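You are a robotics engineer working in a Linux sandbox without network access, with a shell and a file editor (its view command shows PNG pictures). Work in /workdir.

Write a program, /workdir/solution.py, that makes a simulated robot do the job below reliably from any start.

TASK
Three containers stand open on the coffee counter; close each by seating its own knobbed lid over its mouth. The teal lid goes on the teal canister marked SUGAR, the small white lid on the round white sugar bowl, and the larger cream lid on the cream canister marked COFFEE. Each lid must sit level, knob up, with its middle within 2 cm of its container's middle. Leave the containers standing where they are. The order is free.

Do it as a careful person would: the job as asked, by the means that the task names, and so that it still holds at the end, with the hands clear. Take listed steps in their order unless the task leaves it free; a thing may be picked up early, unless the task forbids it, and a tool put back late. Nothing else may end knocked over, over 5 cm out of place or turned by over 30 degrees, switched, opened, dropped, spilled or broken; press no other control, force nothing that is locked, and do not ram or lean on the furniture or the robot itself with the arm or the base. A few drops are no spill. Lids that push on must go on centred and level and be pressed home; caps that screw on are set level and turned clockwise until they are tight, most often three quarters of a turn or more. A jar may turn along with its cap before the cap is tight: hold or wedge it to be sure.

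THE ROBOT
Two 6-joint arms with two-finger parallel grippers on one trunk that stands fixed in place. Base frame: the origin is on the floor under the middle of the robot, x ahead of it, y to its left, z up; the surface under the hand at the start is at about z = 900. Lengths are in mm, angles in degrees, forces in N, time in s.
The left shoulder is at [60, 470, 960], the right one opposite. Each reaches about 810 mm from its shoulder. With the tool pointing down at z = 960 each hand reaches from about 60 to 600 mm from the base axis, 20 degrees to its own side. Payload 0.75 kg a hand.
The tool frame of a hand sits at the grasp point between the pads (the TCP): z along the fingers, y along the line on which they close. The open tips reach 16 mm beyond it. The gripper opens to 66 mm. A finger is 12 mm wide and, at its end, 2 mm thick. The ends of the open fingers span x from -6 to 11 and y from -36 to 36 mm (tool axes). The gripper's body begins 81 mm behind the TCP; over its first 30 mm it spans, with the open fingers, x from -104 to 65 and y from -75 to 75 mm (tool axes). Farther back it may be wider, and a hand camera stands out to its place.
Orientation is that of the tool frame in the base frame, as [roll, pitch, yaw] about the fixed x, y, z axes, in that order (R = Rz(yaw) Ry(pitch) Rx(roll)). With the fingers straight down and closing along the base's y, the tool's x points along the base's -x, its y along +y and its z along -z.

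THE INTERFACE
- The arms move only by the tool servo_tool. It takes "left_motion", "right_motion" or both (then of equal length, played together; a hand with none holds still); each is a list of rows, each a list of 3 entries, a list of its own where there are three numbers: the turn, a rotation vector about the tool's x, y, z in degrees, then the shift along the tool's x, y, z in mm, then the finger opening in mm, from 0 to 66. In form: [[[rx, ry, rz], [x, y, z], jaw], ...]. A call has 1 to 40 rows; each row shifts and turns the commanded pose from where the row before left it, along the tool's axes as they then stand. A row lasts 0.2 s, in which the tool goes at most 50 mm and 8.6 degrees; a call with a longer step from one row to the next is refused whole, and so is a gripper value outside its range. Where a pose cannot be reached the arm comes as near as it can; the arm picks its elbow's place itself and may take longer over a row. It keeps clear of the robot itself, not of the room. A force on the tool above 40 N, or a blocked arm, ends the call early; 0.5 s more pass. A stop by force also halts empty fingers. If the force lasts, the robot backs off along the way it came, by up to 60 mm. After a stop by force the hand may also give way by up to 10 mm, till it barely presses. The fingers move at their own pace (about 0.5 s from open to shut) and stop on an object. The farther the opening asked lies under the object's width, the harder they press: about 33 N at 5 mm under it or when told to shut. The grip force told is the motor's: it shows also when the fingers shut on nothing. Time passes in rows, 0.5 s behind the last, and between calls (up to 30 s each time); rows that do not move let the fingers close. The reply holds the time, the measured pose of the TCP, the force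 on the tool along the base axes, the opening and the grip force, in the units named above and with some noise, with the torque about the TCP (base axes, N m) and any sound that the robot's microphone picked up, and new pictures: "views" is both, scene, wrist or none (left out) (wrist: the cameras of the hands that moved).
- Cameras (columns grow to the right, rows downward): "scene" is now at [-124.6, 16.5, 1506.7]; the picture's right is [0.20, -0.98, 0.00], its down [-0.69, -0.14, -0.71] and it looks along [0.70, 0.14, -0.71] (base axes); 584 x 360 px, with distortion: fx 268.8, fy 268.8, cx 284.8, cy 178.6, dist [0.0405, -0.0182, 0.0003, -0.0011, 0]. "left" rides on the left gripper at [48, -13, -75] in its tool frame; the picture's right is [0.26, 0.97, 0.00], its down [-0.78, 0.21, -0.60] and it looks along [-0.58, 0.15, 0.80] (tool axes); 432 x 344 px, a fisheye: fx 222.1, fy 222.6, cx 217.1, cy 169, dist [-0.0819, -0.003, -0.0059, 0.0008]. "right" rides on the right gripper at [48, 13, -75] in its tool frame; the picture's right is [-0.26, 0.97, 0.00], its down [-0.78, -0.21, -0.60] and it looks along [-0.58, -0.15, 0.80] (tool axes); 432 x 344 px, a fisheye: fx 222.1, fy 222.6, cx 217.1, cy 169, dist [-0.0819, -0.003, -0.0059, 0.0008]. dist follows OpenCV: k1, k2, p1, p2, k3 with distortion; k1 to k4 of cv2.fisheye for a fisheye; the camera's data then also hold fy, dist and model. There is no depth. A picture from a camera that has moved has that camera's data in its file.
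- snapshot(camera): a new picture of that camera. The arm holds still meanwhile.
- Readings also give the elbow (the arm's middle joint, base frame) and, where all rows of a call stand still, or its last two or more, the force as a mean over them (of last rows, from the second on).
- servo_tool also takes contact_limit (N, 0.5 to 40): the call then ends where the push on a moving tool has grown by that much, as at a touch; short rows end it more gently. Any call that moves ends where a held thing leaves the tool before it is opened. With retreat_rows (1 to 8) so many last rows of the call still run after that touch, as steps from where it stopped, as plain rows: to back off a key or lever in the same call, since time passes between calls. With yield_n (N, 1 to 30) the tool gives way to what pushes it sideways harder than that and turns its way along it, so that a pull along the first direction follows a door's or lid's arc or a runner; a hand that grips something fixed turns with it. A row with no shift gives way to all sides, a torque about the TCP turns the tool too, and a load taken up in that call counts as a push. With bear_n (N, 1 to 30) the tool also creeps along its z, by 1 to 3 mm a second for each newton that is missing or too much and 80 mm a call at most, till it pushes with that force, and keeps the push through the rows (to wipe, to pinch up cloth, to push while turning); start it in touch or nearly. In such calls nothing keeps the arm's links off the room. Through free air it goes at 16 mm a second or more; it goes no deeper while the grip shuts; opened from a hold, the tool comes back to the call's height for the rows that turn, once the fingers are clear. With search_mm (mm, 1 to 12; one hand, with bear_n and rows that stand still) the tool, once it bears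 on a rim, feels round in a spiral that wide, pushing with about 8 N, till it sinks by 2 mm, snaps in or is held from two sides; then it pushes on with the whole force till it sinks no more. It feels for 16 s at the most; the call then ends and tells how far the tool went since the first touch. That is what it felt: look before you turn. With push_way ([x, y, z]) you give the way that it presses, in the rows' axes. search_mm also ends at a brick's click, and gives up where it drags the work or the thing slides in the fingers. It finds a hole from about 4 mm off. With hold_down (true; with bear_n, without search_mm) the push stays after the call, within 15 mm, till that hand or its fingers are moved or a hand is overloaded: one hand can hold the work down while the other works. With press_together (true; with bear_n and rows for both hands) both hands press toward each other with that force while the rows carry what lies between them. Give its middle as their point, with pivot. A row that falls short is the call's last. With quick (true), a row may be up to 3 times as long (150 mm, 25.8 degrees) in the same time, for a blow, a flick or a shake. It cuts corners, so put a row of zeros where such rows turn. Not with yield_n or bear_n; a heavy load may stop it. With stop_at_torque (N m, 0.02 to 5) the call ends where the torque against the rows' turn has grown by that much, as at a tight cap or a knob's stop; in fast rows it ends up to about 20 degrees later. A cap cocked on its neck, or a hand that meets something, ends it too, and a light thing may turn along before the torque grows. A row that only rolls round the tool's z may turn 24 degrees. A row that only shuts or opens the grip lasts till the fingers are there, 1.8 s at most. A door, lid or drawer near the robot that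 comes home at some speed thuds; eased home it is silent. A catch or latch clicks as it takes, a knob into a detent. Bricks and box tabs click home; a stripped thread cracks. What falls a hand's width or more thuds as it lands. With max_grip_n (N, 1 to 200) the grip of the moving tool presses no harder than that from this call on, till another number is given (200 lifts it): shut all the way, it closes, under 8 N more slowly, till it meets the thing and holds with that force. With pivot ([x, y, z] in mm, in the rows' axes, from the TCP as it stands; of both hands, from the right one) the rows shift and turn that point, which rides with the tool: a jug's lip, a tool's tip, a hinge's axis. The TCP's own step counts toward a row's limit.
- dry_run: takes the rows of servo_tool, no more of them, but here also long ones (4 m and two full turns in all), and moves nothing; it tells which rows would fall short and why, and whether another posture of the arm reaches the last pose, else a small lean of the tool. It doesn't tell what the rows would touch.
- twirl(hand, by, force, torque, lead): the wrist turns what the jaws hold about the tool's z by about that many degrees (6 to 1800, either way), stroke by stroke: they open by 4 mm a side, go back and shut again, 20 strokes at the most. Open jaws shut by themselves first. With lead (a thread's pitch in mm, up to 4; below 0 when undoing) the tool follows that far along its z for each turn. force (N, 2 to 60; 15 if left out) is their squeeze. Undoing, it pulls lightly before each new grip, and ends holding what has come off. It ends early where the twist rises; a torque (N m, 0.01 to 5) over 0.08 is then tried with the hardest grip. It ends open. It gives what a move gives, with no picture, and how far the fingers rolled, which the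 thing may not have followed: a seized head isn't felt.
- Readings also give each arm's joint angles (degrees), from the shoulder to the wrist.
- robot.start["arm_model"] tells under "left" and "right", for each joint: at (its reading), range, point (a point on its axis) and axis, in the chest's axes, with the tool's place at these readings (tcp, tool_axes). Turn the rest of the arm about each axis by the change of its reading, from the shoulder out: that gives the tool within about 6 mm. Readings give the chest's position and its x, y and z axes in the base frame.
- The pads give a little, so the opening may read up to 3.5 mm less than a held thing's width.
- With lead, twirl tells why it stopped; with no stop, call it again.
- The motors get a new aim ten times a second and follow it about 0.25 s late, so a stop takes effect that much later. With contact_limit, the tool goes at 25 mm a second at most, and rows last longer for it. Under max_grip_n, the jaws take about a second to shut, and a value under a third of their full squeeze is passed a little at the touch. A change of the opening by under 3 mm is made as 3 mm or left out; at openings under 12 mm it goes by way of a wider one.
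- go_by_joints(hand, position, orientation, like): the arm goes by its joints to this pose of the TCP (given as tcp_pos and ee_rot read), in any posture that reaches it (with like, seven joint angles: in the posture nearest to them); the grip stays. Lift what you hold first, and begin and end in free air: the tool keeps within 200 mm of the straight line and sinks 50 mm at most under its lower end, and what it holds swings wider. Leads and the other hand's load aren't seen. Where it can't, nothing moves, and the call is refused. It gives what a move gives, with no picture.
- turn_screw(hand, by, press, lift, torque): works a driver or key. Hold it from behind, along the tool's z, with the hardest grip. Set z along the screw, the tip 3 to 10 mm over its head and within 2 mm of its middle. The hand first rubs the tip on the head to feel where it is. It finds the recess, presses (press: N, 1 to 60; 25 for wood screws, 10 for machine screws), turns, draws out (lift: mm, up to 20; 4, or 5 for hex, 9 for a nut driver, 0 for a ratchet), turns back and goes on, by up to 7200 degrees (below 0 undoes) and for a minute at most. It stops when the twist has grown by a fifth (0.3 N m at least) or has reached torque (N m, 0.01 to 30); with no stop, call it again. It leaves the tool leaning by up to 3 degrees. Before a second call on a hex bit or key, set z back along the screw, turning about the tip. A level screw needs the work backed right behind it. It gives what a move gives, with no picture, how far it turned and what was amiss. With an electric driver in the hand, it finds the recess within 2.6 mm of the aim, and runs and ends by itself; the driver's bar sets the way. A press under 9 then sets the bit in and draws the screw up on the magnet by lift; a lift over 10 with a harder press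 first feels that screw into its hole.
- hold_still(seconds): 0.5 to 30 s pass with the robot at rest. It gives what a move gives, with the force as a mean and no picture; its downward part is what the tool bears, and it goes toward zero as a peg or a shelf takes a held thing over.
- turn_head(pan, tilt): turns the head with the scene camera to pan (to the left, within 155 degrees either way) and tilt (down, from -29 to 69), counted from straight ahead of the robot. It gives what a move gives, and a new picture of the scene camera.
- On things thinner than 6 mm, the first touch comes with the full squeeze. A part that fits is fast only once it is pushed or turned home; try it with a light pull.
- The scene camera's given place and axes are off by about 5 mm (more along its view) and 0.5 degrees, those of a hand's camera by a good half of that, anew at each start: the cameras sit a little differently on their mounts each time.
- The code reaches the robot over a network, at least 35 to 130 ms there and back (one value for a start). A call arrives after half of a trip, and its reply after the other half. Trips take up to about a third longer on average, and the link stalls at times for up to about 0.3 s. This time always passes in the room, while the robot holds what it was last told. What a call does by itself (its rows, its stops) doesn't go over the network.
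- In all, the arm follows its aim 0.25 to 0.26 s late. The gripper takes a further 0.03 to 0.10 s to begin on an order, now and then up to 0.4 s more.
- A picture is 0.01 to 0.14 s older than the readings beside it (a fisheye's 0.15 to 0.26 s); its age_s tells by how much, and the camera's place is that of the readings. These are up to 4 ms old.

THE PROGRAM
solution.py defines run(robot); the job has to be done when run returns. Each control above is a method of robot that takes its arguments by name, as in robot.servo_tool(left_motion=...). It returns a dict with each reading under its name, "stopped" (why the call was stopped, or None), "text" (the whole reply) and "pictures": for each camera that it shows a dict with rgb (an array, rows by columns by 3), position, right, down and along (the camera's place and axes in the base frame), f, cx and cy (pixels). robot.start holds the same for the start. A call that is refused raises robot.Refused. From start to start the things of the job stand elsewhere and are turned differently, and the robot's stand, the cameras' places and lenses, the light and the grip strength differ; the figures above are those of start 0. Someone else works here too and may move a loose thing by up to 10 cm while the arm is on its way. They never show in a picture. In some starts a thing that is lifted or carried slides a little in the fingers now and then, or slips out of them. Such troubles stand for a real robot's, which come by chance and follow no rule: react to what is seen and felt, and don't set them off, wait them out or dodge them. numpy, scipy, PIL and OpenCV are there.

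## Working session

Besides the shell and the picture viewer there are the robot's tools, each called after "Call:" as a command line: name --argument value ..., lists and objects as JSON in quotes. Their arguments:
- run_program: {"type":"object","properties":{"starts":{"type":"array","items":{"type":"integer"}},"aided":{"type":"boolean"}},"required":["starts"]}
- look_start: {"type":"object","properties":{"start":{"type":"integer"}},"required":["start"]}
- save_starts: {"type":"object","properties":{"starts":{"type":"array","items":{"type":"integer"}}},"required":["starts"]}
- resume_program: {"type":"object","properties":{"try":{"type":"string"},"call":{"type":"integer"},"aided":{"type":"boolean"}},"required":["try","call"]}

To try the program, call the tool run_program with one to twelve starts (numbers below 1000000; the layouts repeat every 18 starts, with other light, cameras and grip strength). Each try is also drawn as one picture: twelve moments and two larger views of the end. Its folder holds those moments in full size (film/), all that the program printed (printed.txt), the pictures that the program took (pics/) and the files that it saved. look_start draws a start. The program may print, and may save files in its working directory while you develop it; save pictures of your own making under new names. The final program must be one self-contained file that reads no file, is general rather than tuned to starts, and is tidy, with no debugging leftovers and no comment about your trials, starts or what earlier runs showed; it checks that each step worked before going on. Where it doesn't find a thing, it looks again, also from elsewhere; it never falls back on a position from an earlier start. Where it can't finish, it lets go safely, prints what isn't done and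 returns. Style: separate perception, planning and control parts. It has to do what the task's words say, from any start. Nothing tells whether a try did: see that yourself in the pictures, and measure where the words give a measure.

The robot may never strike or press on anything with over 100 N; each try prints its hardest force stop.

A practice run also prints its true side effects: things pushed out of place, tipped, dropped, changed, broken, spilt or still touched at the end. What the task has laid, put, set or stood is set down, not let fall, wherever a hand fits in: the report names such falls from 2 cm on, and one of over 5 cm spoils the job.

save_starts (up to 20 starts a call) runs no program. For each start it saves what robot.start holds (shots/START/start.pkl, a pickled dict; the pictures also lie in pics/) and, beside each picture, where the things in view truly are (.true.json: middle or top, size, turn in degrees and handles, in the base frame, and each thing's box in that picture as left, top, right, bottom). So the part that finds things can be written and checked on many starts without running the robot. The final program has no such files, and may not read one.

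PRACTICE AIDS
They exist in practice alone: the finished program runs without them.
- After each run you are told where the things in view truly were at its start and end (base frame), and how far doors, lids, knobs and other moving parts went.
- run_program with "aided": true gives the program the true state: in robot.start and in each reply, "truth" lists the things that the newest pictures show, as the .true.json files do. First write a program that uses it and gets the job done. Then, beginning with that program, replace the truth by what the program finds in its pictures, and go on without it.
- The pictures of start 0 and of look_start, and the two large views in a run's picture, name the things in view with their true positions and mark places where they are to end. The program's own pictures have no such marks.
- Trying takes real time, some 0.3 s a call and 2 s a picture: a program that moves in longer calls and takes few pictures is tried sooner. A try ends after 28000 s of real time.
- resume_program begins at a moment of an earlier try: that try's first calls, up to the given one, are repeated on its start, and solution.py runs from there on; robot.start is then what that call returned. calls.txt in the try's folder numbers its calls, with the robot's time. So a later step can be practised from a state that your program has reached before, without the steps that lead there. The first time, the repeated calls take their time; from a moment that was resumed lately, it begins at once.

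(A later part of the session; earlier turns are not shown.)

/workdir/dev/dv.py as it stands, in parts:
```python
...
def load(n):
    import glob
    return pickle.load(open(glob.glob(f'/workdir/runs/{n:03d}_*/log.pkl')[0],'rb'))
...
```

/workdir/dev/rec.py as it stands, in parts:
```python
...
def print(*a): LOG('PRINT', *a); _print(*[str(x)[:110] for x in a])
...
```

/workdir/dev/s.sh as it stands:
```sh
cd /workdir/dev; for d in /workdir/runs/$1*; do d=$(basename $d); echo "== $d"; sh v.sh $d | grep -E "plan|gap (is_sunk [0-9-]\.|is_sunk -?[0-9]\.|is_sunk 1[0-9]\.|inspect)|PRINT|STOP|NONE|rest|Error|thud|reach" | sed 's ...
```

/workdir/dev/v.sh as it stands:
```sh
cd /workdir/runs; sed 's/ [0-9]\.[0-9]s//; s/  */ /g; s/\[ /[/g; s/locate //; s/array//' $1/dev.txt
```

Call:
run_program --starts '[6,11,12,13,15,16]' --aided true

```text
start 6: the program ran to its end; ended at 229 s after 143 calls; force stops 0; side effects: none; picture: runs/012_start6/film.png
truly, at the start (base frame, mm): lid middle [320.0, 250.0, 922.0], turned -90.0 degrees; canister middle [484.0, 106.0, 945.0], turned -103.0 degrees; sugar bowl lid middle [275.0, -4.0, 918.0], turned 118.0 degrees; sugar bowl middle [422.0, -44.0, 932.0], turned 81.0 degrees; lid middle [320.0, -250.0, 922.0], turned -90.0 degrees; canister middle [410.0, -160.0, 945.0], turned -90.0 degrees; milk jug middle [515.0, 287.0, 955.0], turned -118.0 degrees; bar cloth middle [568.0, -303.0, 901.0], its own corners [[489.0, -218.0, 901.0], [484.0, -377.0, 901.0], [643.0, -384.0, 903.0], [648.0, -225.0, 901.0]], 100% lying open; steam wand middle [657.0, 304.0, 1097.0], turned to -0.0 degrees (shut 0.0, open 45.0); two-cup button middle [649.0, 324.0, 1180.0], slid to -0.0 (shut 0.0, open 2.0); blue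 latte cup middle [526.0, 434.0, 932.0], turned 110.0 degrees
truly, at the end (base frame, mm): lid middle [483.0, 103.0, 998.0], turned -89.0 degrees; canister middle [483.0, 103.0, 945.0], turned -103.0 degrees; sugar bowl lid middle [422.0, -43.0, 976.0], turned 117.0 degrees; sugar bowl middle [422.0, -44.0, 932.0], turned 81.0 degrees; lid middle [412.0, -161.0, 998.0], turned -89.0 degrees; canister middle [412.0, -161.0, 945.0], turned -90.0 degrees; blue latte cup middle [526.0, 434.0, 932.0], turned 110.0 degrees; milk jug middle [515.0, 287.0, 955.0], turned -118.0 degrees; grind button middle [646.0, 474.0, 1168.0], slid to -0.0 (shut 0.0, open 2.0); dose dial middle [643.0, 431.0, 1176.0], turned to 60.0 degrees (shut 0.0, open 60.0); power button middle [652.0, 474.0, 1192.0], slid to -0.0 (shut 0.0, open 2.0); program button middle [649.0, 386.0, 1180.0], slid to -0.0 (shut 0.0, open 2.0); one-cup button middle [649.0, 355.0, 1180.0], slid to -0.0 (shut 0.0, open 2.0); two-cup button middle [649.0, 324.0, 1180.0], slid to -0.0 (shut 0.0, open 2.0); portafilter middle [635.0, 386.0, 1104.0], turned -104.0 degrees; bar cloth middle [568.0, -303.0, 901.0], its own corners [[489.0, -218.0, 901.0], [484.0, -377.0, 901.0], [643.0, -384.0, 903.0], [648.0, -225.0, 901.0]], 100% lying open
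truly, parts that move: steam wand turns from 0 (shut) to 45 (open) degrees: -0 at the start, -0 to -0 on the way, -0 at the end; two-cup button slides from 0 (shut) to 2 (open) mm: -0 at the start, -0 to -0 on the way, -0 at the end; grind button slides from 0 (shut) to 2 (open) mm: -0 at the start, -0 to -0 on the way, -0 at the end; dose dial turns from 0 (shut) to 60 (open) degrees: 60 at the start, 60 to 60 on the way, 60 at the end; power button slides from 0 (shut) to 2 (open) mm: -0 at the start, -0 to -0 on the way, -0 at the end; program button slides from 0 (shut) to 2 (open) mm: -0 at the start, -0 to -0 on the way, -0 at the end; one-cup button slides from 0 (shut) to 2 (open) mm: -0 at the start, -0 to -0 on the way, -0 at the end; steam dial turns from 0 (shut) to 60 (open) degrees: 0 at the start, 0 to 0 on the way, 0 at the end

start 11: the program ran to its end; ended at 258 s after 163 calls; force stops 0; side effects: none; picture: runs/012_start11/film.png
truly, at the start (base frame, mm): lid middle [320.0, 150.0, 922.0], turned -90.0 degrees; canister middle [421.0, 32.0, 945.0], turned 171.0 degrees; sugar bowl lid middle [354.0, -103.0, 918.0], turned 7.0 degrees; sugar bowl middle [483.0, -111.0, 932.0], turned -41.0 degrees; lid middle [320.0, -350.0, 922.0], turned -90.0 degrees; canister middle [461.0, -268.0, 945.0], turned 179.0 degrees; blue latte cup middle [526.0, 334.0, 932.0], turned 110.0 degrees; grind button middle [646.0, 374.0, 1168.0], slid to -0.0 (shut 0.0, open 2.0); power button middle [652.0, 374.0, 1192.0], slid to -0.0 (shut 0.0, open 2.0); dose dial middle [643.0, 331.0, 1176.0], turned to 60.0 degrees (shut 0.0, open 60.0); tumbler middle [635.0, 560.0, 946.0], turned -90.0 degrees; program button middle [649.0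, 286.0, 1180.0], slid to -0.0 (shut 0.0, open 2.0); portafilter middle [635.0, 286.0, 1104.0], turned -104.0 degrees; drip tray middle [674.0, 331.0, 935.0], turned -90.0 degrees; dosing cup middle [707.0, 401.0, 1001.0], turned -90.0 degrees; one-cup button middle [649.0, 255.0, 1180.0], slid to -0.0 (shut 0.0, open 2.0)
truly, at the end (base frame, mm): lid middle [420.0, 30.0, 998.0], turned -87.0 degrees; canister middle [420.0, 30.0, 945.0], turned 171.0 degrees; sugar bowl lid middle [485.0, -109.0, 976.0], turned -13.0 degrees; sugar bowl middle [484.0, -110.0, 932.0], turned -41.0 degrees; lid middle [461.0, -267.0, 998.0], turned -88.0 degrees; canister middle [461.0, -267.0, 945.0], turned 180.0 degrees; blue latte cup middle [526.0, 334.0, 932.0], turned 110.0 degrees; bar cloth middle [568.0, -403.0, 901.0], its own corners [[489.0, -318.0, 901.0], [484.0, -477.0, 901.0], [643.0, -484.0, 903.0], [648.0, -325.0, 901.0]], 100% lying open; grind button middle [646.0, 374.0, 1168.0], slid to -0.0 (shut 0.0, open 2.0); power button middle [652.0, 374.0, 1192.0], slid to -0.0 (shut 0.0, open 2.0); dose dial middle [643.0, 331.0, 1176.0], turned to 60.0 degrees (shut 0.0, open 60.0); milk jug middle [515.0, 187.0, 955.0], turned -118.0 degrees; program button middle [649.0, 286.0, 1180.0], slid to -0.0 (shut 0.0, open 2.0); tumbler middle [635.0, 560.0, 946.0], turned -90.0 degrees; one-cup button middle [649.0, 255.0, 1180.0], slid to -0.0 (shut 0.0, open 2.0); portafilter middle [635.0, 286.0, 1104.0], turned -104.0 degrees
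truly, parts that move: grind button slides from 0 (shut) to 2 (open) mm: -0 at the start, -0 to -0 on the way, -0 at the end; power button slides from 0 (shut) to 2 (open) mm: -0 at the start, -0 to -0 on the way, -0 at the end; dose dial turns from 0 (shut) to 60 (open) degrees: 60 at the start, 60 to 60 on the way, 60 at the end; program button slides from 0 (shut) to 2 (open) mm: -0 at the start, -0 to -0 on the way, -0 at the end; one-cup button slides from 0 (shut) to 2 (open) mm: -0 at the start, -0 to -0 on the way, -0 at the end; steam wand turns from 0 (shut) to 45 (open) degrees: -0 at the start, -0 to -0 on the way, -0 at the end; steam dial turns from 0 (shut) to 60 (open) degrees: 0 at the start, 0 to 0 on the way, 0 at the end; top coffee cabinet drawer slides from 0 (shut) to 475 (open) mm: 0 at the start, 0 to 0 on the way, 0 at the end
sugar bowl: the white lid is not where it was

start 12: the program ran to its end; ended at 229 s after 142 calls; force stops 0; side effects: none; picture: runs/012_start12/film.png
truly, at the start (base frame, mm): lid middle [370.0, 150.0, 922.0], turned -90.0 degrees; canister middle [460.0, 60.0, 945.0], turned -90.0 degrees; sugar bowl lid middle [323.0, -167.0, 918.0], turned 14.0 degrees; sugar bowl middle [531.0, -88.0, 932.0], turned -114.0 degrees; lid middle [370.0, -350.0, 922.0], turned -90.0 degrees; canister middle [523.0, -252.0, 945.0], turned -8.0 degrees; blue latte cup middle [576.0, 334.0, 932.0], turned 110.0 degrees; grind button middle [696.0, 374.0, 1168.0], slid to -0.0 (shut 0.0, open 2.0); power button middle [702.0, 374.0, 1192.0], slid to -0.0 (shut 0.0, open 2.0); dose dial middle [693.0, 331.0, 1176.0], turned to 60.0 degrees (shut 0.0, open 60.0); milk jug middle [565.0, 187.0, 955.0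], turned -118.0 degrees; program button middle [699.0, 286.0, 1180.0], slid to -0.0 (shut 0.0, open 2.0)
truly, at the end (base frame, mm): lid middle [462.0, 60.0, 999.0], turned -90.0 degrees; canister middle [461.0, 59.0, 945.0], turned -90.0 degrees; sugar bowl lid middle [532.0, -88.0, 976.0], turned 3.0 degrees; sugar bowl middle [531.0, -88.0, 932.0], turned -115.0 degrees; lid middle [523.0, -252.0, 998.0], turned -86.0 degrees; canister middle [523.0, -252.0, 945.0], turned -7.0 degrees; blue latte cup middle [576.0, 334.0, 932.0], turned 110.0 degrees; bar cloth middle [618.0, -403.0, 901.0], its own corners [[539.0, -318.0, 901.0], [534.0, -477.0, 901.0], [693.0, -484.0, 903.0], [698.0, -325.0, 901.0]], 100% lying open; grind button middle [696.0, 374.0, 1168.0], slid to -0.0 (shut 0.0, open 2.0); power button middle [702.0, 374.0, 1192.0], slid to -0.0 (shut 0.0, open 2.0); dose dial middle [693.0, 331.0, 1176.0], turned to 60.0 degrees (shut 0.0, open 60.0); milk jug middle [565.0, 187.0, 955.0], turned -118.0 degrees; program button middle [699.0, 286.0, 1180.0], slid to -0.0 (shut 0.0, open 2.0)
truly, parts that move: grind button slides from 0 (shut) to 2 (open) mm: -0 at the start, -0 to -0 on the way, -0 at the end; power button slides from 0 (shut) to 2 (open) mm: -0 at the start, -0 to -0 on the way, -0 at the end; dose dial turns from 0 (shut) to 60 (open) degrees: 60 at the start, 60 to 60 on the way, 60 at the end; program button slides from 0 (shut) to 2 (open) mm: -0 at the start, -0 to -0 on the way, -0 at the end; steam wand turns from 0 (shut) to 45 (open) degrees: -0 at the start, -0 to -0 on the way, -0 at the end; two-cup button slides from 0 (shut) to 2 (open) mm: -0 at the start, -0 to -0 on the way, -0 at the end; steam dial turns from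 0 (shut) to 60 (open) degrees: 0 at the start, 0 to 0 on the way, 0 at the end; one-cup button slides from 0 (shut) to 2 (open) mm: -0 at the start, -0 to -0 on the way, -0 at the end

start 13: the program ran to its end; ended at 218 s after 136 calls; force stops 0; side effects: none; picture: runs/012_start13/film.png
truly, at the start (base frame, mm): lid middle [370.0, 150.0, 922.0], turned -90.0 degrees; canister middle [460.0, 60.0, 945.0], turned -90.0 degrees; sugar bowl lid middle [334.0, -52.0, 918.0], turned -128.0 degrees; sugar bowl middle [543.0, -92.0, 932.0], turned 37.0 degrees; lid middle [370.0, -350.0, 922.0], turned -90.0 degrees; canister middle [500.0, -231.0, 945.0], turned 64.0 degrees; milk jug middle [565.0, 186.0, 955.0], turned -118.0 degrees; blue latte cup middle [576.0, 334.0, 932.0], turned 110.0 degrees; bar cloth middle [618.0, -403.0, 901.0], its own corners [[539.0, -318.0, 901.0], [534.0, -477.0, 901.0], [693.0, -484.0, 903.0], [698.0, -325.0, 901.0]], 100% lying open; steam wand middle [707.0, 203.0, 1097.0], turned to -0.0 degrees (shut 0.0, open 45.0); two-cup button middle [699.0, 224.0, 1180.0], slid to -0.0 (shut 0.0, open 2.0); top coffee cabinet drawer middle [505.0, 250.0, 771.0], slid to 0.0 (shut 0.0, open 475.0)
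truly, at the end (base frame, mm): lid middle [461.0, 57.0, 997.0], turned -89.0 degrees; canister middle [461.0, 58.0, 945.0], turned -90.0 degrees; sugar bowl lid middle [544.0, -91.0, 976.0], turned -146.0 degrees; sugar bowl middle [544.0, -92.0, 932.0], turned 37.0 degrees; lid middle [503.0, -233.0, 998.0], turned -83.0 degrees; canister middle [503.0, -233.0, 945.0], turned 64.0 degrees; blue latte cup middle [576.0, 334.0, 932.0], turned 110.0 degrees; bar cloth middle [618.0, -403.0, 901.0], its own corners [[539.0, -318.0, 901.0], [534.0, -477.0, 901.0], [693.0, -484.0, 903.0], [698.0, -325.0, 901.0]], 100% lying open; grind button middle [696.0, 374.0, 1168.0], slid to -0.0 (shut 0.0, open 2.0); power button middle [702.0, 374.0, 1192.0], slid to -0.0 (shut 0.0, open 2.0); dose dial middle [693.0, 331.0, 1176.0], turned to 60.0 degrees (shut 0.0, open 60.0); milk jug middle [565.0, 186.0, 955.0], turned -118.0 degrees; tumbler middle [685.0, 560.0, 946.0], turned -90.0 degrees
truly, parts that move: steam wand turns from 0 (shut) to 45 (open) degrees: -0 at the start, -0 to -0 on the way, -0 at the end; two-cup button slides from 0 (shut) to 2 (open) mm: -0 at the start, -0 to -0 on the way, -0 at the end; top coffee cabinet drawer slides from 0 (shut) to 475 (open) mm: 0 at the start, 0 to 0 on the way, 0 at the end; grind button slides from 0 (shut) to 2 (open) mm: -0 at the start, -0 to -0 on the way, -0 at the end; power button slides from 0 (shut) to 2 (open) mm: -0 at the start, -0 to -0 on the way, -0 at the end; dose dial turns from 0 (shut) to 60 (open) degrees: 60 at the start, 60 to 60 on the way, 60 at the end; steam dial turns from 0 (shut) to 60 (open) degrees: 0 at the start, 0 to 0 on the way, 0 at the end; one-cup button slides from 0 (shut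) to 2 (open) mm: -0 at the start, -0 to -0 on the way, -0 at the end

start 15: the program ran to its end; ended at 224 s after 139 calls; force stops 0; side effects: none; picture: runs/012_start15/film.png
truly, at the start (base frame, mm): lid middle [320.0, 200.0, 922.0], turned -90.0 degrees; canister middle [442.0, 73.0, 945.0], turned -17.0 degrees; sugar bowl lid middle [280.0, -29.0, 918.0], turned -52.0 degrees; sugar bowl middle [470.0, -71.0, 932.0], turned -51.0 degrees; lid middle [320.0, -300.0, 922.0], turned -90.0 degrees; canister middle [410.0, -210.0, 945.0], turned -90.0 degrees; milk jug middle [515.0, 236.0, 955.0], turned -118.0 degrees; bar cloth middle [568.0, -353.0, 901.0], its own corners [[489.0, -268.0, 901.0], [484.0, -427.0, 901.0], [643.0, -434.0, 903.0], [648.0, -275.0, 901.0]], 100% lying open; steam wand middle [657.0, 253.0, 1097.0], turned to -0.0 degrees (shut 0.0, open 45.0); two-cup button middle [649.0, 274.0, 1180.0], slid to -0.0 (shut 0.0, open 2.0); blue latte cup middle [526.0, 384.0, 932.0], turned 110.0 degrees; one-cup button middle [649.0, 305.0, 1180.0], slid to -0.0 (shut 0.0, open 2.0); top coffee cabinet drawer middle [455.0, 300.0, 771.0], slid to 0.0 (shut 0.0, open 475.0)
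truly, at the end (base frame, mm): lid middle [441.0, 73.0, 997.0], turned -90.0 degrees; canister middle [441.0, 73.0, 945.0], turned -17.0 degrees; sugar bowl lid middle [472.0, -70.0, 976.0], turned -71.0 degrees; sugar bowl middle [471.0, -71.0, 932.0], turned -51.0 degrees; lid middle [411.0, -210.0, 998.0], turned -87.0 degrees; canister middle [411.0, -210.0, 945.0], turned -90.0 degrees; blue latte cup middle [526.0, 384.0, 932.0], turned 110.0 degrees; grind button middle [646.0, 424.0, 1168.0], slid to -0.0 (shut 0.0, open 2.0); dose dial middle [643.0, 381.0, 1176.0], turned to 60.0 degrees (shut 0.0, open 60.0); milk jug middle [515.0, 236.0, 955.0], turned -118.0 degrees; power button middle [652.0, 424.0, 1192.0], slid to -0.0 (shut 0.0, open 2.0); bar cloth middle [568.0, -353.0, 901.0], its own corners [[489.0, -268.0, 901.0], [484.0, -427.0, 901.0], [643.0, -434.0, 903.0], [648.0, -275.0, 901.0]], 100% lying open; program button middle [649.0, 336.0, 1180.0], slid to -0.0 (shut 0.0, open 2.0); one-cup button middle [649.0, 305.0, 1180.0], slid to -0.0 (shut 0.0, open 2.0); portafilter middle [635.0, 336.0, 1104.0], turned -104.0 degrees; two-cup button middle [649.0, 274.0, 1180.0], slid to -0.0 (shut 0.0, open 2.0)
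truly, parts that move: steam wand turns from 0 (shut) to 45 (open) degrees: -0 at the start, -0 to -0 on the way, -0 at the end; two-cup button slides from 0 (shut) to 2 (open) mm: -0 at the start, -0 to -0 on the way, -0 at the end; one-cup button slides from 0 (shut) to 2 (open) mm: -0 at the start, -0 to -0 on the way, -0 at the end; top coffee cabinet drawer slides from 0 (shut) to 475 (open) mm: 0 at the start, 0 to 0 on the way, 0 at the end; grind button slides from 0 (shut) to 2 (open) mm: -0 at the start, -0 to -0 on the way, -0 at the end; dose dial turns from 0 (shut) to 60 (open) degrees: 60 at the start, 60 to 60 on the way, 60 at the end; power button slides from 0 (shut) to 2 (open) mm: -0 at the start, -0 to -0 on the way, -0 at the end; program button slides from 0 (shut) to 2 (open) mm: -0 at the start, -0 to -0 on the way, -0 at the end

start 16: the program ran to its end; ended at 301 s after 174 calls; force stops 0; side effects: none; picture: runs/012_start16/film.png
truly, at the start (base frame, mm): lid middle [370.0, 350.0, 922.0], turned -90.0 degrees; canister middle [383.0, 186.0, 945.0], turned 165.0 degrees; sugar bowl lid middle [327.0, 42.0, 918.0], turned 68.0 degrees; sugar bowl middle [554.0, 52.0, 932.0], turned 90.0 degrees; lid middle [370.0, -150.0, 922.0], turned -90.0 degrees; canister middle [489.0, -62.0, 945.0], turned -81.0 degrees; milk jug middle [565.0, 387.0, 955.0], turned -118.0 degrees; bar cloth middle [618.0, -203.0, 901.0], its own corners [[539.0, -118.0, 901.0], [534.0, -277.0, 901.0], [693.0, -284.0, 903.0], [698.0, -125.0, 901.0]], 100% lying open
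truly, at the end (base frame, mm): lid middle [382.0, 183.0, 998.0], turned -109.0 degrees; canister middle [382.0, 183.0, 945.0], turned 165.0 degrees; sugar bowl lid middle [554.0, 53.0, 976.0], turned 17.0 degrees; sugar bowl middle [554.0, 52.0, 932.0], turned 90.0 degrees; lid middle [491.0, -63.0, 998.0], turned -92.0 degrees; canister middle [491.0, -63.0, 945.0], turned -81.0 degrees; milk jug middle [565.0, 387.0, 955.0], turned -118.0 degrees; blue latte cup middle [576.0, 534.0, 932.0], turned 110.0 degrees; dose dial middle [693.0, 531.0, 1176.0], turned to 60.0 degrees (shut 0.0, open 60.0); one-cup button middle [699.0, 455.0, 1180.0], slid to -0.0 (shut 0.0, open 2.0); program button middle [699.0, 486.0, 1180.0], slid to -0.0 (shut 0.0, open 2.0); two-cup button middle [699.0, 424.0, 1180.0], slid to -0.0 (shut 0.0, open 2.0); top coffee cabinet drawer middle [505.0, 450.0, 771.0], slid to 0.0 (shut 0.0, open 475.0); grind button middle [696.0, 574.0, 1168.0], slid to -0.0 (shut 0.0, open 2.0); steam wand middle [707.0, 404.0, 1097.0], turned to -0.0 degrees (shut 0.0, open 45.0); power button middle [702.0, 574.0, 1192.0], slid to -0.0 (shut 0.0, open 2.0)
truly, parts that move: dose dial turns from 0 (shut) to 60 (open) degrees: 60 at the start, 60 to 60 on the way, 60 at the end; program button slides from 0 (shut) to 2 (open) mm: -0 at the start, -0 to -0 on the way, -0 at the end; one-cup button slides from 0 (shut) to 2 (open) mm: -0 at the start, -0 to -0 on the way, -0 at the end; two-cup button slides from 0 (shut) to 2 (open) mm: -0 at the start, -0 to -0 on the way, -0 at the end; grind button slides from 0 (shut) to 2 (open) mm: -0 at the start, -0 to -0 on the way, -0 at the end; top coffee cabinet drawer slides from 0 (shut) to 475 (open)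 mm: 0 at the start, 0 to 0 on the way, 0 at the end; steam wand turns from 0 (shut) to 45 (open) degrees: -0 at the start, -0 to -0 on the way, -0 at the end; power button slides from 0 (shut) to 2 (open) mm: -0 at the start, -0 to -0 on the way, -0 at the end
sugar bowl: the white lid is not where it was
```

```bash
cd /workdir/dev && sh s.sh 012; sh v.sh 012_start12 | grep -vE "settle" | tail -32 | cut -c1-170
```

```text
== 012_start11
 5 plan white lid ('right', 30, 0.0, [0, 0]) t 8.90| 16 white lid NONE [356.1 -104.9 899.6] true [309.0, -59.0, 918.0] 0| 16 PRINT sugar bowl: the white lid is not where it was
  plan white lid ('right', 30, 0.0, [0, 0]) t 37.40
  plan white lid ('right', 30, 0.0, [0, 0]) t 44.70
  plan white lid ('right', 30, 0.0, [0, 0]) t 49.60| 61 sunk 1.63 0.52 [1.2 0.6 1.2]| 66 insp 2.21 0.84 [0.2 1.1 1.7]
  plan cream lid ('right', 30, 0.0, [0, 0]) t 115.10|110 sunk 0.14 0.10 [0.8 0.1 0. ]|115 insp -0.06 0.64 [-0.2 2. -0.5]
  plan teal lid ('left', 30, 0.0, [0, 0]) t 186.70|156 sunk -0.07 0.06 [1.9 0.9 -0.4]|161 insp -1.28 0.14 [-4.4 -4.1 -0.6]|
== 012_start12
 5 plan white lid ('right', 30, 0.1, [0, 0]) t 9.40| 43 sunk 1.05 2.46 [0.1 -0.1 -0.6]| 48 insp 0.07 0.90 [-0.2 0.3 -0.5]
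  plan cream lid ('right', 30, 0.0, [0, 0]) t 83.60| 90 sunk 0.42 0.39 [1.3 -0.5 0. ]| 95 insp -0.09 0.89 [1.2 -0.4 -0.9]
  plan teal lid ('left', 30, 0.0, [0, 0]) t 157.30|135 sunk 0.22 0.30 [1.5 -1.2 -0.2]|140 insp 0.57 0.51 [1.7 0.2 0.1]|
== 012_start13
 5 plan white lid ('right', 30, 0.9, [0, 0]) t 12.30| 40 sunk 1.59 1.34 [0.6 1. 0.6]| 45 insp 0.57 1.41 [2.8 1. -0.4]
  plan cream lid ('right', 30, 0.0, [0, 0]) t 80.60| 84 sunk 0.75 0.28 [0.9 1.5 0.5]| 89 insp 1.00 0.74 [4.1 -2.6 0.5]
  plan teal lid ('left', 30, 0.0, [0, 0]) t 148.40|129 sunk -0.12 0.40 [1.8 -0. -0.6]|134 insp -1.60 0.40 [-0.3 -5. -1.5]|
== 012_start15
 5 plan white lid ('right', 24, 0.1, [0, 0]) t 12.00| 42 sunk 1.81 0.68 [1.2 0.8 1.2]| 47 insp 2.12 1.18 [0.6 -1.1 1.4]
  plan cream lid ('right', 30, 0.0, [0, 0]) t 83.80| 88 sunk 0.63 0.39 [1.7 1.7 0.2]| 93 insp -0.26 0.64 [1.8 -1.6 -0.8]
  plan teal lid ('left', 30, 0.0, [0, 0]) t 153.60|132 sunk 0.19 0.26 [0.6 -0.1 -0. ]|137 insp -0.88 0.47 [-1.5 -0.7 -1.2]|
== 012_start16
 5 plan white lid ('left', 42, 2.3, [45, 0]) t 12.10| 15 white lid NONE [329.6 41. 898.8] true [400.0, 64.0, 918.0] 0| 15 PRINT sugar bowl: the white lid is not where it was
  plan white lid ('right', 54, 4.0, [-30, -30]) t 42.20
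  plan white lid ('left', 42, 0.7, [0, 0]) t 51.50
  plan white lid ('left', 42, 7.5, [65, 0]) t 64.80| 61 sunk 0.49 2.71 [-1.1 1.3 -1.4]| 66 insp -0.96 1.24 [0.7 1.3 -1.7]
  plan cream lid ('right', 30, 0.1, [0, 0]) t 137.00|104 sunk 1.62 1.00 [0. 0.3 0.7]|109 insp 0.65 0.46 [3.4 -0.4 0.4]
  plan teal lid ('left', 30, 0.0, [0, 0]) t 206.10|152 sunk 12.96 3.42 [-0.5 -1.8 9.9]|167 sunk 0.06 0.40 [0.3 -2.5 -0.3]|172 insp -0.29 0.56 [-0.3 -3. -0.8]|
== 012_start6
 5 plan white lid ('right', 24, 0.3, [0, 15]) t 12.10| 44 sunk -0.21 0.58 [0.6 1.3 -0.6]| 49 insp -1.71 1.02 [1.2 1.7 -2.4]
  plan cream lid ('right', 30, 0.0, [0, 0]) t 85.30| 90 sunk 0.97 0.19 [1.7 1.2 0.8]| 95 insp 0.45 0.44 [2.4 -1.4 0.1]
  plan teal lid ('left', 30, 0.0, [0, 0]) t 155.90|136 sunk 0.05 0.60 [2.5 -1. -0.6]|141 insp -0.89 0.36 [-2. -4.1 -1. ]|
 97 found SUGAR c [458. 57.] 0.92; teal li [368. 147.] 0.84; sugar b* [529. -90.] 0.76; COFFEE * [517. -252.] 0.70
 97 found milk ju [566. 188.] 0.67
 97 plan teal lid ('left', 30, 0.0, [0, 0]) t 157.30
 99 SUGAR canister [459.1 74.4 887.6] d [0.9 17.3 -12.4] ax [1.9 -2.3] 0.80 true [460.0, 60.0, 945.0] 0
101 SUGAR canister [459.7 72.6 891.6] d [-1.6 0.8 2. ] ax [2.3 -2.9] 0.81 true [460.0, 60.0, 945.0] 0
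103 SUGAR canister [460.2 71.7 891.7] d [-0.1 -0.2 0. ] ax [2.3 -2.9] 0.82 true [460.0, 60.0, 945.0] 0
105 teal lid [371.4 159.5 887.9] d [0.6 -1.3 -1. ] ax [2.4 -2.4] 0.98 true [370.0, 150.0, 922.0] 0
107 teal lid [373.3 157.8 891.2] d [-0.3 0.4 0.8] ax [2. -2.3] 0.91 true [370.0, 150.0, 922.0] 0
110 teal lid [373.1 157.1 891.1] d [-0.8 -0. -0.1] ax [2.2 -2.4] 0.87 true [370.0, 150.0, 922.0] 0
115 teal lid [373.9 156.7 891.5] d [0.5 -0.1 0.5] ax [1.9 -2.2] 0.84 true [370.0, 150.0, 922.0] 0
117 teal lid [376.6 156.3 891.4] d [0.8 0.7 -2.5] ax [1.8 -1.9] 0.84 true [373.0, 150.0, 922.0] 0 | knob [2.5 1.1 8.9] gap 19.9
117 gap is_sunk -83.23 1.07 [-86.6 88.4 -76.5]
119 teal lid [376.5 158.4 1001.8] d [-0.2 -0. 0.1] ax [2.4 -3.3] 0.88 true [372.0, 151.0, 1032.0] 1 | knob [2.4 0.8 8.9] gap 19.9
121 teal lid [464.4 66.9 1004.4] d [0.1 -0. 0. ] ax [2. -2.9] 0.83 true [460.0, 59.0, 1034.0] 1 | knob [2.6 0.9 8.7] gap 19.9
122 moved False 51 [-1. -0.1 0. ] 0.93
123 teal lid [464.4 66.9 1004.4] d [-0. 0. -0.] ax [2.1 -3. ] 0.83 true [460.0, 59.0, 1034.0] 1 | knob [2.5 0.8 8.8] gap 19.9
127 teal lid [463.8 67.5 990.6] d [0.1 -0.1 -0. ] ax [2.4 -3.1] 0.84 true [460.0, 60.0, 1021.0] 2 | knob [2.5 0.8 8.8] gap 19.9
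129 lower [-0.1 0.6 -0.9] [0.8 -0.4 8.2] [5. -6. 6.] 1029.20
130 lower [0.5 0.9 2. ] [0.3 -1.3 6.3] [2. -1. 5.] 1028.20
131 lower [-0.3 -0.1 -0.9] [0.6 -1.2 7.2] [2. -3. 6.] 1024.30
132 lower [0.3 0.2 -1.8] [0.3 -1.3 9. ] [5. -6. 6.] 1019.50
133 lower [0.5 -0.2 1.9] [-0.1 -1.2 5.3] [-1. 3. 4.] 1018.40
134 TEXT heard: snap
134 lower [0.3 -0.5 0.2] [-0.5 -0.5 4.6] [6. -5. 10.] 1015.60
135 teal lid [464.7 66.7 967.7] d [0.2 -0.3 -0.1] ax [2. -2.7] 0.85 true [460.0, 59.0, 998.0] 1 | knob [2.3 0.8 9. ] gap 19.9
135 gap is_sunk 0.22 0.30 [1.5 -1.2 -0.2]
136 TEXT heard: pop
138 TEXT heard: snap
140 teal lid [465. 68.1 967.9] d [1.7 0.2 0.1] ax [2.1 -2.4] 0.94 true [462.0, 60.0, 999.0] 0
140 gap inspect 0.57 0.51 [1.7 0.2 0.1]
142 found SUGAR c* [460. 57.] 0.77; sugar b* [529. -90.] 0.77; COFFEE * [518. -253.] 0.71
142 found milk ju [566. 188.] 0.67
```

```bash
cd /workdir/dev && cat tr.py; python3 tr.py 012_start12 130 141; grep -l "pop" /workdir/runs/*/dev.txt; python3 - <<'E'
import pickle,glob,numpy as np
np.set_printoptions(precision=1,suppress=True,linewidth=200)
for d in sorted(glob.glob('/workdir/runs/01[012]_*')):
    L=pickle.load(open(d+'/log.pkl','rb')); A={i:(h,a) for i,h,a in pickle.load(open(d+'/aims.pkl','rb'))}
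    for i,(n,r) in enumerate(L):
        if 'snap' in str(r.get('heard')) and i in A:
            h=A[i][0]; out=[]
            for j in range(i-1,i+5):
                if j in A and A[j][0]==h:
                    q=L[j][1]; out.append(f"z{q[h+'_tcp_pos'][2]:.1f} lead{A[j][1][0][2]-q[h+'_tcp_pos'][2]:.1f} F{q[h+'_force'][2]:.0f} g{q[h+'_finger_gap']:.0f}")
            print(d[-11:],i,h[0],' | '.join(out))
E
```

```text
import sys,pickle,numpy as np
d=sys.argv[1]; l=pickle.load(open(f'../runs/{d}/log.pkl','rb')); last={}
lo,hi=(int(sys.argv[2]),int(sys.argv[3])) if len(sys.argv)>2 else (0,9999)
seen=[]
for i,(n,r) in enumerate(l):
    o=''
    for t in r.get('truth',[]):
        if t['name'] in('sugar bowl','canister','lid','sugar bowl lid'):
            key=(t['name'],tuple(t['centre']),t.get('tilt'))
            if key not in seen[-12:]: o+=f" {t['name']} {[int(x) for x in t['centre']]} {t.get('tilt')};"
            seen.append(key)
    if o and lo<=i<=hi: print(i,o)
130  lid [460, 61, 1010] 2;
131  lid [459, 60, 1007] 1;
132  lid [460, 60, 1002] 1;
133  lid [460, 60, 1000] 1;
134  lid [460, 59, 998] 1; canister [460, 59, 945] 0;
136  lid [460, 59, 998] 0; canister [460, 60, 945] 0;
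137  lid [462, 60, 999] 0; canister [461, 59, 945] 0;
/workdir/runs/010_start14/dev.txt
/workdir/runs/011_start3/dev.txt
/workdir/runs/011_start6/dev.txt
/workdir/runs/012_start12/dev.txt
/workdir/runs/012_start13/dev.txt
/workdir/runs/012_start15/dev.txt
010_start14 85 r z1021.3 lead1.8 F3 g20 | z1020.3 lead-0.5 F13 g20 | z1020.3 lead13.4 F-0 g20 | z1020.3 lead13.4 F-0 g32 | z1041.6 lead27.4 F-9 g32
010_start14 88 r z1020.3 lead13.4 F-0 g20 | z1020.3 lead13.4 F-0 g32 | z1041.6 lead27.4 F-9 g32 | z1070.8 lead20.7 F2 g66 | z1127.5 lead6.6 F3 g66
010_start14 130 l z1021.2 lead0.4 F10 g20 | z1020.0 lead-1.4 F15 g20 | z1020.0 lead13.9 F-3 g20 | z1020.3 lead13.6 F0 g32 | z1039.7 lead30.7 F-9 g32
/010_start2 182 r z1027.5 lead2.4 F7 g20 | z1024.8 lead-1.1 F10 g20 | z1025.0 lead9.7 F4 g20 | z1025.8 lead8.9 F3 g32 | z1046.6 lead22.4 F-9 g32
/010_start2 228 l z1022.0 lead-1.3 F7 g20 | z1020.4 lead-2.7 F1 g20 | z1020.3 lead13.8 F1 g20 | z1020.3 lead13.8 F-2 g32 | z1042.0 lead27.0 F-9 g32
/010_start7 79 r z1026.3 lead3.7 F9 g20 | z1025.2 lead1.8 F10 g20 | z1025.3 lead14.7 F1 g20 | z1025.2 lead14.8 F-1 g32 | z1050.6 lead15.9 F-9 g32
/010_start7 123 l z1022.2 lead4.6 F6 g20 | z1021.1 lead1.4 F12 g20 | z1021.1 lead13.7 F2 g20 | z1021.3 lead13.5 F-0 g32 | z1042.3 lead28.4 F-8 g32
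011_start10 85 r z1029.6 lead1.8 F7 g20 | z1027.5 lead1.0 F10 g20 | z1027.7 lead11.1 F-5 g20 | z1027.6 lead11.2 F-8 g30 | z1050.7 lead21.7 F-10 g30
011_start10 130 l z1020.3 lead2.3 F6 g20 | z1018.3 lead1.3 F10 g20 | z1018.2 lead13.5 F6 g20 | z1018.3 lead13.4 F-3 g30 | z1042.5 lead25.1 F-9 g30
/011_start2 103 r z1026.3 lead-0.7 F11 g20 | z1025.5 lead-2.9 F14 g20 | z1025.7 lead10.0 F3 g20 | z1025.3 lead10.4 F2 g30 | z1046.9 lead21.7 F-10 g30
/011_start2 150 l z1020.7 lead1.9 F9 g20 | z1019.7 lead-0.1 F8 g20 | z1019.7 lead13.6 F3 g20 | z1019.9 lead13.4 F1 g30 | z1039.8 lead28.9 F-9 g30
/011_start3 87 r z1019.0 lead3.6 F6 g20 | z1017.0 lead2.6 F11 g20 | z1017.1 lead15.4 F-6 g20 | z1017.1 lead15.4 F0 g30 | z1040.0 lead28.6 F-8 g30
/011_start3 133 l z1025.7 lead5.1 F7 g20 | z1023.2 lead4.6 F10 g20 | z1022.9 lead15.8 F5 g20 | z1023.0 lead15.7 F3 g30 | z1045.9 lead19.9 F-10 g30
/011_start3 136 l z1022.9 lead15.8 F5 g20 | z1023.0 lead15.7 F3 g30 | z1045.9 lead19.9 F-10 g30 | z1060.5 lead9.0 F-7 g66 | z1130.9 lead3.2 F6 g66
/011_start5 86 r z1022.5 lead2.8 F7 g20 | z1018.8 lead1.3 F8 g20 | z1018.8 lead13.7 F-2 g20 | z1018.8 lead13.7 F0 g30 | z1040.8 lead27.3 F-9 g30
/011_start5 164 l z1012.7 lead4.1 F9 g20 | z1012.0 lead1.8 F6 g20 | z1011.9 lead17.0 F-2 g20 | z1012.5 lead16.4 F4 g30 | z1035.0 lead32.5 F-8 g30
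/011_start6 106 r z1028.7 lead0.1 F10 g20 | z1027.7 lead-1.9 F12 g20 | z1027.7 lead11.2 F-5 g20 | z1027.8 lead11.1 F4 g30 | z1051.4 lead20.9 F-10 g30
/011_start6 502 l z1018.2 lead3.8 F-2 g20 | z1016.2 lead-0.1 F12 g20 | z1016.1 lead15.3 F6 g20 | z1016.3 lead15.1 F6 g30 | z1038.4 lead29.7 F-7 g30
/011_start6 559 r z1022.2 lead4.1 F8 g20 | z1020.7 lead2.6 F10 g20 | z1020.7 lead11.0 F-5 g20 | z1020.7 lead11.0 F2 g30 | z1042.4 lead22.9 F-9 g30 | z1127.3 lead6.8 F2 g66
/011_start6 561 r z1020.7 lead11.0 F-5 g20 | z1020.7 lead11.0 F2 g30 | z1042.4 lead22.9 F-9 g30 | z1127.3 lead6.8 F2 g66 | z1120.0 lead8.4 F-8 g66
/011_start6 606 r z1021.8 lead-2.5 F11 g19 | z1020.4 lead-4.1 F15 g19 | z1021.7 lead9.8 F-4 g19 | z1021.9 lead9.6 F3 g29 | z1042.4 lead24.2 F-8 g29 | z1128.4 lead5.7 F2 g66
/011_start9 83 r z1025.7 lead5.5 F7 g20 | z1023.2 lead5.0 F11 g20 | z1023.3 lead12.6 F-3 g20 | z1023.6 lead12.3 F4 g30 | z1044.3 lead26.6 F-9 g30
/011_start9 130 l z1023.4 lead4.2 F8 g19 | z1022.1 lead2.5 F13 g19 | z1022.2 lead16.1 F2 g19 | z1023.2 lead15.1 F2 g29 | z1044.7 lead19.3 F-9 g29
012_start11 109 r z1022.4 lead-1.8 F5 g20 | z1021.4 lead-3.4 F12 g20 | z1021.4 lead10.1 F0 g20 | z1021.4 lead10.1 F-2 g30 | z1043.2 lead21.4 F-10 g30
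012_start11 155 l z1023.1 lead21.4 F6 g20 | z1021.8 lead-0.5 F10 g20 | z1021.8 lead15.7 F-1 g20 | z1022.1 lead15.4 F-5 g30 | z1048.2 lead25.7 F-10 g30
012_start12 89 r z1020.7 lead1.8 F9 g20 | z1019.7 lead-0.2 F8 g20 | z1019.6 lead13.0 F2 g20 | z1019.6 lead13.0 F0 g30 | z1043.4 lead23.9 F-7 g30
012_start12 134 l z1018.4 lead5.3 F4 g20 | z1015.6 lead4.6 F10 g20 | z1015.6 lead15.8 F1 g20 | z1016.4 lead15.0 F-3 g30 | z1038.5 lead20.1 F-8 g30
012_start12 138 l z1016.4 lead15.0 F-3 g30 | z1038.5 lead20.1 F-8 g30 | z1050.1 lead31.9 F-8 g66 | z1129.4 lead4.7 F7 g66
012_start13 83 r z1023.7 lead3.4 F6 g20 | z1021.9 lead-0.1 F12 g20 | z1022.1 lead12.4 F-1 g20 | z1022.7 lead11.8 F4 g30 | z1044.8 lead25.1 F-8 g30
012_start13 128 l z1026.8 lead4.5 F9 g20 | z1025.7 lead2.6 F8 g20 | z1026.0 lead15.7 F5 g20 | z1025.7 lead16.0 F-2 g30 | z1046.7 lead21.6 F-9 g30
012_start13 131 l z1026.0 lead15.7 F5 g20 | z1025.7 lead16.0 F-2 g30 | z1046.7 lead21.6 F-9 g30 | z1061.6 lead19.4 F-8 g66 | z1127.8 lead6.3 F5 g66
012_start15 87 r z1017.9 lead0.7 F9 g20 | z1016.9 lead-1.3 F14 g20 | z1016.9 lead9.7 F-2 g20 | z1017.0 lead9.6 F-5 g30 | z1039.8 lead19.7 F-8 g30
012_start15 131 l z1025.9 lead5.6 F6 g20 | z1023.5 lead5.0 F8 g20 | z1023.3 lead14.7 F-6 g20 | z1023.6 lead14.4 F1 g30 | z1047.1 lead27.2 F-8 g30
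012_start15 134 l z1023.3 lead14.7 F-6 g20 | z1023.6 lead14.4 F1 g30 | z1047.1 lead27.2 F-8 g30 | z1061.5 lead25.9 F-8 g66 | z1129.1 lead5.0 F-1 g66
012_start16 103 r z1024.0 lead5.0 F9 g20 | z1023.0 lead3.0 F11 g20 | z1023.1 lead17.0 F8 g20 | z1023.1 lead17.0 F1 g30 | z1046.4 lead9.9 F-9 g30
012_start16 166 l z1022.1 lead-1.8 F10 g20 | z1021.2 lead-3.8 F16 g20 | z1021.3 lead9.6 F-4 g20 | z1021.9 lead9.0 F-6 g30 | z1045.5 lead18.6 F-10 g30
/012_start6 89 r z1021.5 lead1.4 F5 g20 | z1020.4 lead-0.5 F10 g20 | z1020.4 lead11.0 F-6 g20 | z1020.6 lead10.8 F3 g30 | z1043.6 lead21.6 F-9 g30
/012_start6 135 l z1017.5 lead3.2 F7 g20 | z1016.6 lead1.1 F6 g20 | z1016.5 lead15.1 F-0 g20 | z1016.5 lead15.1 F7 g30 | z1038.6 lead29.4 F-8 g30
```

```bash
cd /workdir/dev && python3 - <<'E'
import pickle,glob,numpy as np
np.set_printoptions(precision=1,suppress=True,linewidth=200)
from scipy.spatial.transform import Rotation as R
for d in sorted(glob.glob('/workdir/runs/0*')):
    try: L=pickle.load(open(d+'/log.pkl','rb'))
    except: continue
    print(d[-11:], [(i,r.get('heard')) for i,(n,r) in enumerate(L) if r.get('heard')])
for d,i0 in (('012_start12',134),('012_start13',128),('012_start15',131),('011_start3',133),('010_start14',85),('012_start6',135)):
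    d='/workdir/runs/'+d; L=pickle.load(open(d+'/log.pkl','rb')); A={i:(h,a) for i,h,a in pickle.load(open(d+'/aims.pkl','rb'))}
    h=A[i0][0]; print(d)
    c=None
    for j in range(i0-2,i0+7):
        q=L[j][1]
        T=[t for t in q.get('truth',[]) if t['name'] in('lid','canister') and np.linalg.norm(np.array(t['centre'][:2])-A[i0][1][0][:2])<50]
        print('  ',j,L[j][0][:5],q.get(h+'_tcp_pos'),q.get(h+'_force'),q.get('heard'),[(t['centre'],t['tilt'],t.get('foot_top_z')) for t in T if t['name']=='lid'],[t['centre'] for t in T if t['name']!='lid'])
E
```

```text
/002_start0 []
/003_start0 []
/004_start4 []
/006_start4 [(78, 'snap'), (139, 'snap')]
/007_start1 [(107, 'snap'), (162, 'snap')]
007_start17 [(206, 'snap'), (260, 'snap')]
/007_start8 [(136, 'snap'), (185, 'snap')]
/008_start8 []
/009_start8 []
010_start14 [(85, 'snap'), (87, 'pop'), (88, 'snap'), (130, 'snap')]
/010_start2 [(182, 'snap'), (228, 'snap')]
/010_start7 [(79, 'snap'), (123, 'snap')]
011_start10 [(85, 'snap'), (130, 'snap')]
/011_start2 [(103, 'snap'), (150, 'snap')]
/011_start3 [(87, 'snap'), (133, 'snap'), (135, 'pop'), (136, 'snap')]
/011_start5 [(86, 'snap'), (164, 'snap')]
/011_start6 [(106, 'snap'), (502, 'snap'), (534, 'pop'), (559, 'snap'), (560, 'pop'), (561, 'snap'), (579, 'pop'), (606, 'snap'), (607, 'pop')]
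/011_start9 [(83, 'snap'), (130, 'snap')]
012_start11 [(109, 'snap'), (155, 'snap')]
012_start12 [(89, 'snap'), (134, 'snap'), (136, 'pop'), (138, 'snap')]
012_start13 [(83, 'snap'), (128, 'snap'), (130, 'pop'), (131, 'snap')]
012_start15 [(87, 'snap'), (131, 'snap'), (133, 'pop'), (134, 'snap')]
012_start16 [(103, 'snap'), (166, 'snap')]
/012_start6 [(89, 'snap'), (135, 'snap')]
/workdir/runs/012_start12
   132 servo [463.6, 66.3, 1019.5] [4.9, -5.7, 5.9] None [([460.0, 60.0, 1002.0], 1, [978.0, 1025.0])] [[460.0, 60.0, 945.0]]
   133 servo [463.8, 65.9, 1018.4] [-1.3, 2.9, 3.5] None [([460.0, 60.0, 1000.0], 1, [977.0, 1024.0])] [[460.0, 60.0, 945.0]]
   134 servo [463.6, 65.6, 1015.6] [6.1, -4.8, 10.4] snap [([460.0, 59.0, 998.0], 1, [975.0, 1020.0])] [[460.0, 59.0, 945.0]]
   135 snaps None None None [([460.0, 59.0, 998.0], 1, [975.0, 1020.0])] [[460.0, 59.0, 945.0]]
   136 servo [463.5, 65.6, 1015.6] [1.8, -1.2, 1.0] pop [([460.0, 59.0, 998.0], 0, [976.0, 1020.0])] [[460.0, 60.0, 945.0]]
   137 servo [464.3, 64.6, 1016.4] [-5.9, 5.4, -3.4] None [([462.0, 60.0, 999.0], 0, [977.0, 1021.0])] [[461.0, 59.0, 945.0]]
   138 servo [464.9, 64.3, 1038.5] [-6.9, 6.7, -7.9] snap [([462.0, 60.0, 999.0], 0, [977.0, 1021.0])] [[461.0, 59.0, 945.0]]
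   139 servo [465.0, 65.6, 1050.1] [2.0, -3.7, -8.0] None [([462.0, 60.0, 999.0], 0, [977.0, 1021.0])] [[461.0, 59.0, 945.0]]
   140 snaps None None None [([462.0, 60.0, 999.0], 0, [977.0, 1021.0])] [[461.0, 59.0, 945.0]]
/workdir/runs/012_start13
   126 servo [458.8, 59.7, 1027.1] [5.2, -6.4, 6.4] None [([460.0, 59.0, 999.0], 1, [977.0, 1022.0])] [[460.0, 59.0, 945.0]]
   127 servo [459.2, 59.5, 1026.8] [4.8, -5.5, 8.8] None [([460.0, 59.0, 999.0], 0, [977.0, 1021.0])] [[460.0, 59.0, 945.0]]
   128 servo [459.7, 59.2, 1025.7] [3.9, -4.4, 7.7] snap [([461.0, 58.0, 998.0], 0, [976.0, 1020.0])] [[461.0, 58.0, 945.0]]
   129 snaps None None None [([461.0, 58.0, 998.0], 0, [976.0, 1020.0])] [[461.0, 58.0, 945.0]]
   130 servo [460.1, 58.5, 1026.0] [9.1, -8.6, 5.3] pop [([461.0, 57.0, 998.0], 0, [976.0, 1020.0])] [[461.0, 58.0, 945.0]]
   131 servo [460.2, 58.8, 1025.7] [-0.5, 0.4, -1.5] snap [([461.0, 57.0, 997.0], 0, [975.0, 1019.0])] [[461.0, 58.0, 945.0]]
   132 servo [459.9, 59.2, 1046.7] [-7.8, 8.4, -8.9] None [([461.0, 57.0, 997.0], 0, [975.0, 1019.0])] [[461.0, 58.0, 945.0]]
   133 servo [459.6, 59.9, 1061.6] [-6.9, 7.7, -7.9] None [([461.0, 57.0, 997.0], 0, [975.0, 1019.0])] [[461.0, 58.0, 945.0]]
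   134 snaps None None None [([461.0, 57.0, 997.0], 0, [975.0, 1019.0])] [[461.0, 58.0, 945.0]]
/workdir/runs/012_start15
   129 servo [441.0, 73.8, 1028.6] [2.9, -1.9, 5.2] None [([441.0, 73.0, 1003.0], 0, [981.0, 1025.0])] [[441.0, 73.0, 945.0]]
   130 servo [441.2, 73.9, 1025.9] [2.7, -1.6, 5.5] None [([441.0, 73.0, 1000.0], 0, [979.0, 1022.0])] [[441.0, 73.0, 945.0]]
   131 servo [441.4, 73.8, 1023.5] [4.1, -5.3, 8.2] snap [([441.0, 73.0, 998.0], 0, [976.0, 1020.0])] [[441.0, 73.0, 945.0]]
   132 snaps None None None [([441.0, 73.0, 998.0], 0, [976.0, 1020.0])] [[441.0, 73.0, 945.0]]
   133 servo [441.1, 74.3, 1023.3] [-8.1, 8.1, -6.0] pop [([441.0, 73.0, 998.0], 0, [976.0, 1020.0])] [[441.0, 73.0, 945.0]]
   134 servo [441.2, 73.7, 1023.6] [2.6, -0.7, 0.8] snap [([441.0, 73.0, 997.0], 0, [975.0, 1019.0])] [[441.0, 73.0, 945.0]]
   135 servo [440.0, 73.5, 1047.1] [0.4, 1.5, -8.0] None [([441.0, 73.0, 997.0], 0, [975.0, 1019.0])] [[441.0, 73.0, 945.0]]
   136 servo [441.2, 74.8, 1061.5] [-1.0, 1.0, -8.5] None [([441.0, 73.0, 997.0], 0, [975.0, 1019.0])] [[441.0, 73.0, 945.0]]
   137 snaps None None None [([441.0, 73.0, 997.0], 0, [975.0, 1019.0])] [[441.0, 73.0, 945.0]]
/workdir/runs/011_start3
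   131 servo [458.8, 62.2, 1026.8] [5.6, -6.3, 7.1] None [([460.0, 60.0, 1001.0], 0, [979.0, 1024.0])] [[459.0, 60.0, 945.0]]
   132 servo [459.2, 62.1, 1025.7] [5.1, -4.6, 6.6] None [([460.0, 60.0, 1000.0], 0, [978.0, 1022.0])] [[459.0, 60.0, 945.0]]
   133 servo [459.6, 61.6, 1023.2] [8.4, -7.8, 10.5] snap [([460.0, 60.0, 998.0], 0, [976.0, 1020.0])] [[460.0, 60.0, 945.0]]
   134 snaps None None None [([460.0, 60.0, 998.0], 0, [976.0, 1020.0])] [[460.0, 60.0, 945.0]]
   135 servo [460.0, 61.3, 1022.9] [10.5, -10.4, 5.0] pop [([461.0, 59.0, 998.0], 0, [976.0, 1020.0])] [[460.0, 60.0, 945.0]]
   136 servo [459.9, 61.9, 1023.0] [6.1, -6.1, 3.1] snap [([460.0, 59.0, 997.0], 0, [975.0, 1019.0])] [[459.0, 59.0, 945.0]]
   137 servo [459.8, 62.4, 1045.9] [-8.7, 8.4, -9.9] None [([460.0, 59.0, 997.0], 0, [975.0, 1019.0])] [[459.0, 59.0, 945.0]]
   138 servo [460.3, 61.3, 1060.5] [-13.0, 13.6, -6.8] None [([460.0, 59.0, 997.0], 0, [975.0, 1019.0])] [[459.0, 59.0, 945.0]]
   139 snaps None None None [([460.0, 59.0, 997.0], 0, [975.0, 1019.0])] [[459.0, 59.0, 945.0]]
/workdir/runs/010_start14
   83 servo [509.2, -201.2, 1023.4] [0.8, 2.7, 6.1] None [([509.0, -201.0, 1001.0], 0, [979.0, 1023.0])] [[508.0, -201.0, 945.0]]
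   84 servo [509.2, -201.4, 1021.3] [-3.0, -0.5, 3.4] None [([509.0, -201.0, 999.0], 1, [976.0, 1022.0])] [[508.0, -201.0, 945.0]]
   85 servo [510.1, -201.1, 1020.3] [8.4, 3.9, 13.2] snap [([510.0, -201.0, 998.0], 0, [976.0, 1020.0])] [[510.0, -201.0, 945.0]]
   86 snaps None None None [([510.0, -201.0, 998.0], 0, [976.0, 1020.0])] [[510.0, -201.0, 945.0]]
   87 servo [510.1, -201.1, 1020.3] [0.2, 0.3, -0.4] pop [([510.0, -201.0, 998.0], 0, [976.0, 1020.0])] [[510.0, -201.0, 945.0]]
   88 servo [510.1, -201.1, 1020.3] [0.0, 1.0, -0.1] snap [([510.0, -201.0, 997.0], 0, [975.0, 1019.0])] [[510.0, -201.0, 945.0]]
   89 servo [511.0, -199.9, 1041.6] [2.2, 1.0, -9.2] None [([510.0, -201.0, 997.0], 0, [975.0, 1019.0])] [[510.0, -201.0, 945.0]]
   90 servo [493.6, -212.6, 1070.8] [14.9, 7.8, 2.0] None [([510.0, -201.0, 997.0], 0, [975.0, 1019.0])] [[510.0, -201.0, 945.0]]
   91 snaps None None None [([510.0, -201.0, 997.0], 0, [975.0, 1019.0])] [[510.0, -201.0, 945.0]]
/workdir/runs/012_start6
   133 servo [487.0, 110.7, 1019.8] [1.1, -1.9, 5.7] None [([484.0, 105.0, 1001.0], 1, [978.0, 1023.0])] [[483.0, 105.0, 945.0]]
   134 servo [487.3, 111.2, 1017.5] [4.7, -2.8, 7.4] None [([484.0, 105.0, 999.0], 1, [976.0, 1021.0])] [[483.0, 105.0, 945.0]]
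   135 servo [488.2, 110.6, 1016.6] [-0.3, -0.1, 6.0] snap [([484.0, 105.0, 998.0], 0, [976.0, 1020.0])] [[484.0, 105.0, 945.0]]
   136 snaps None None None [([484.0, 105.0, 998.0], 0, [976.0, 1020.0])] [[484.0, 105.0, 945.0]]
   137 servo [487.9, 110.6, 1016.5] [1.8, -1.6, -0.3] None [([484.0, 105.0, 998.0], 0, [976.0, 1020.0])] [[484.0, 105.0, 945.0]]
   138 servo [488.7, 110.1, 1016.5] [11.8, -10.3, 6.9] None [([483.0, 103.0, 998.0], 0, [976.0, 1020.0])] [[483.0, 103.0, 945.0]]
   139 servo [488.5, 109.7, 1038.6] [0.9, -0.2, -8.2] None [([483.0, 103.0, 998.0], 0, [976.0, 1020.0])] [[483.0, 103.0, 945.0]]
   140 servo [486.4, 111.2, 1053.0] [0.8, -0.6, -8.5] None [([483.0, 103.0, 998.0], 0, [976.0, 1020.0])] [[483.0, 103.0, 945.0]]
   141 snaps None None None [([483.0, 103.0, 998.0], 0, [976.0, 1020.0])] [[483.0, 103.0, 945.0]]
```

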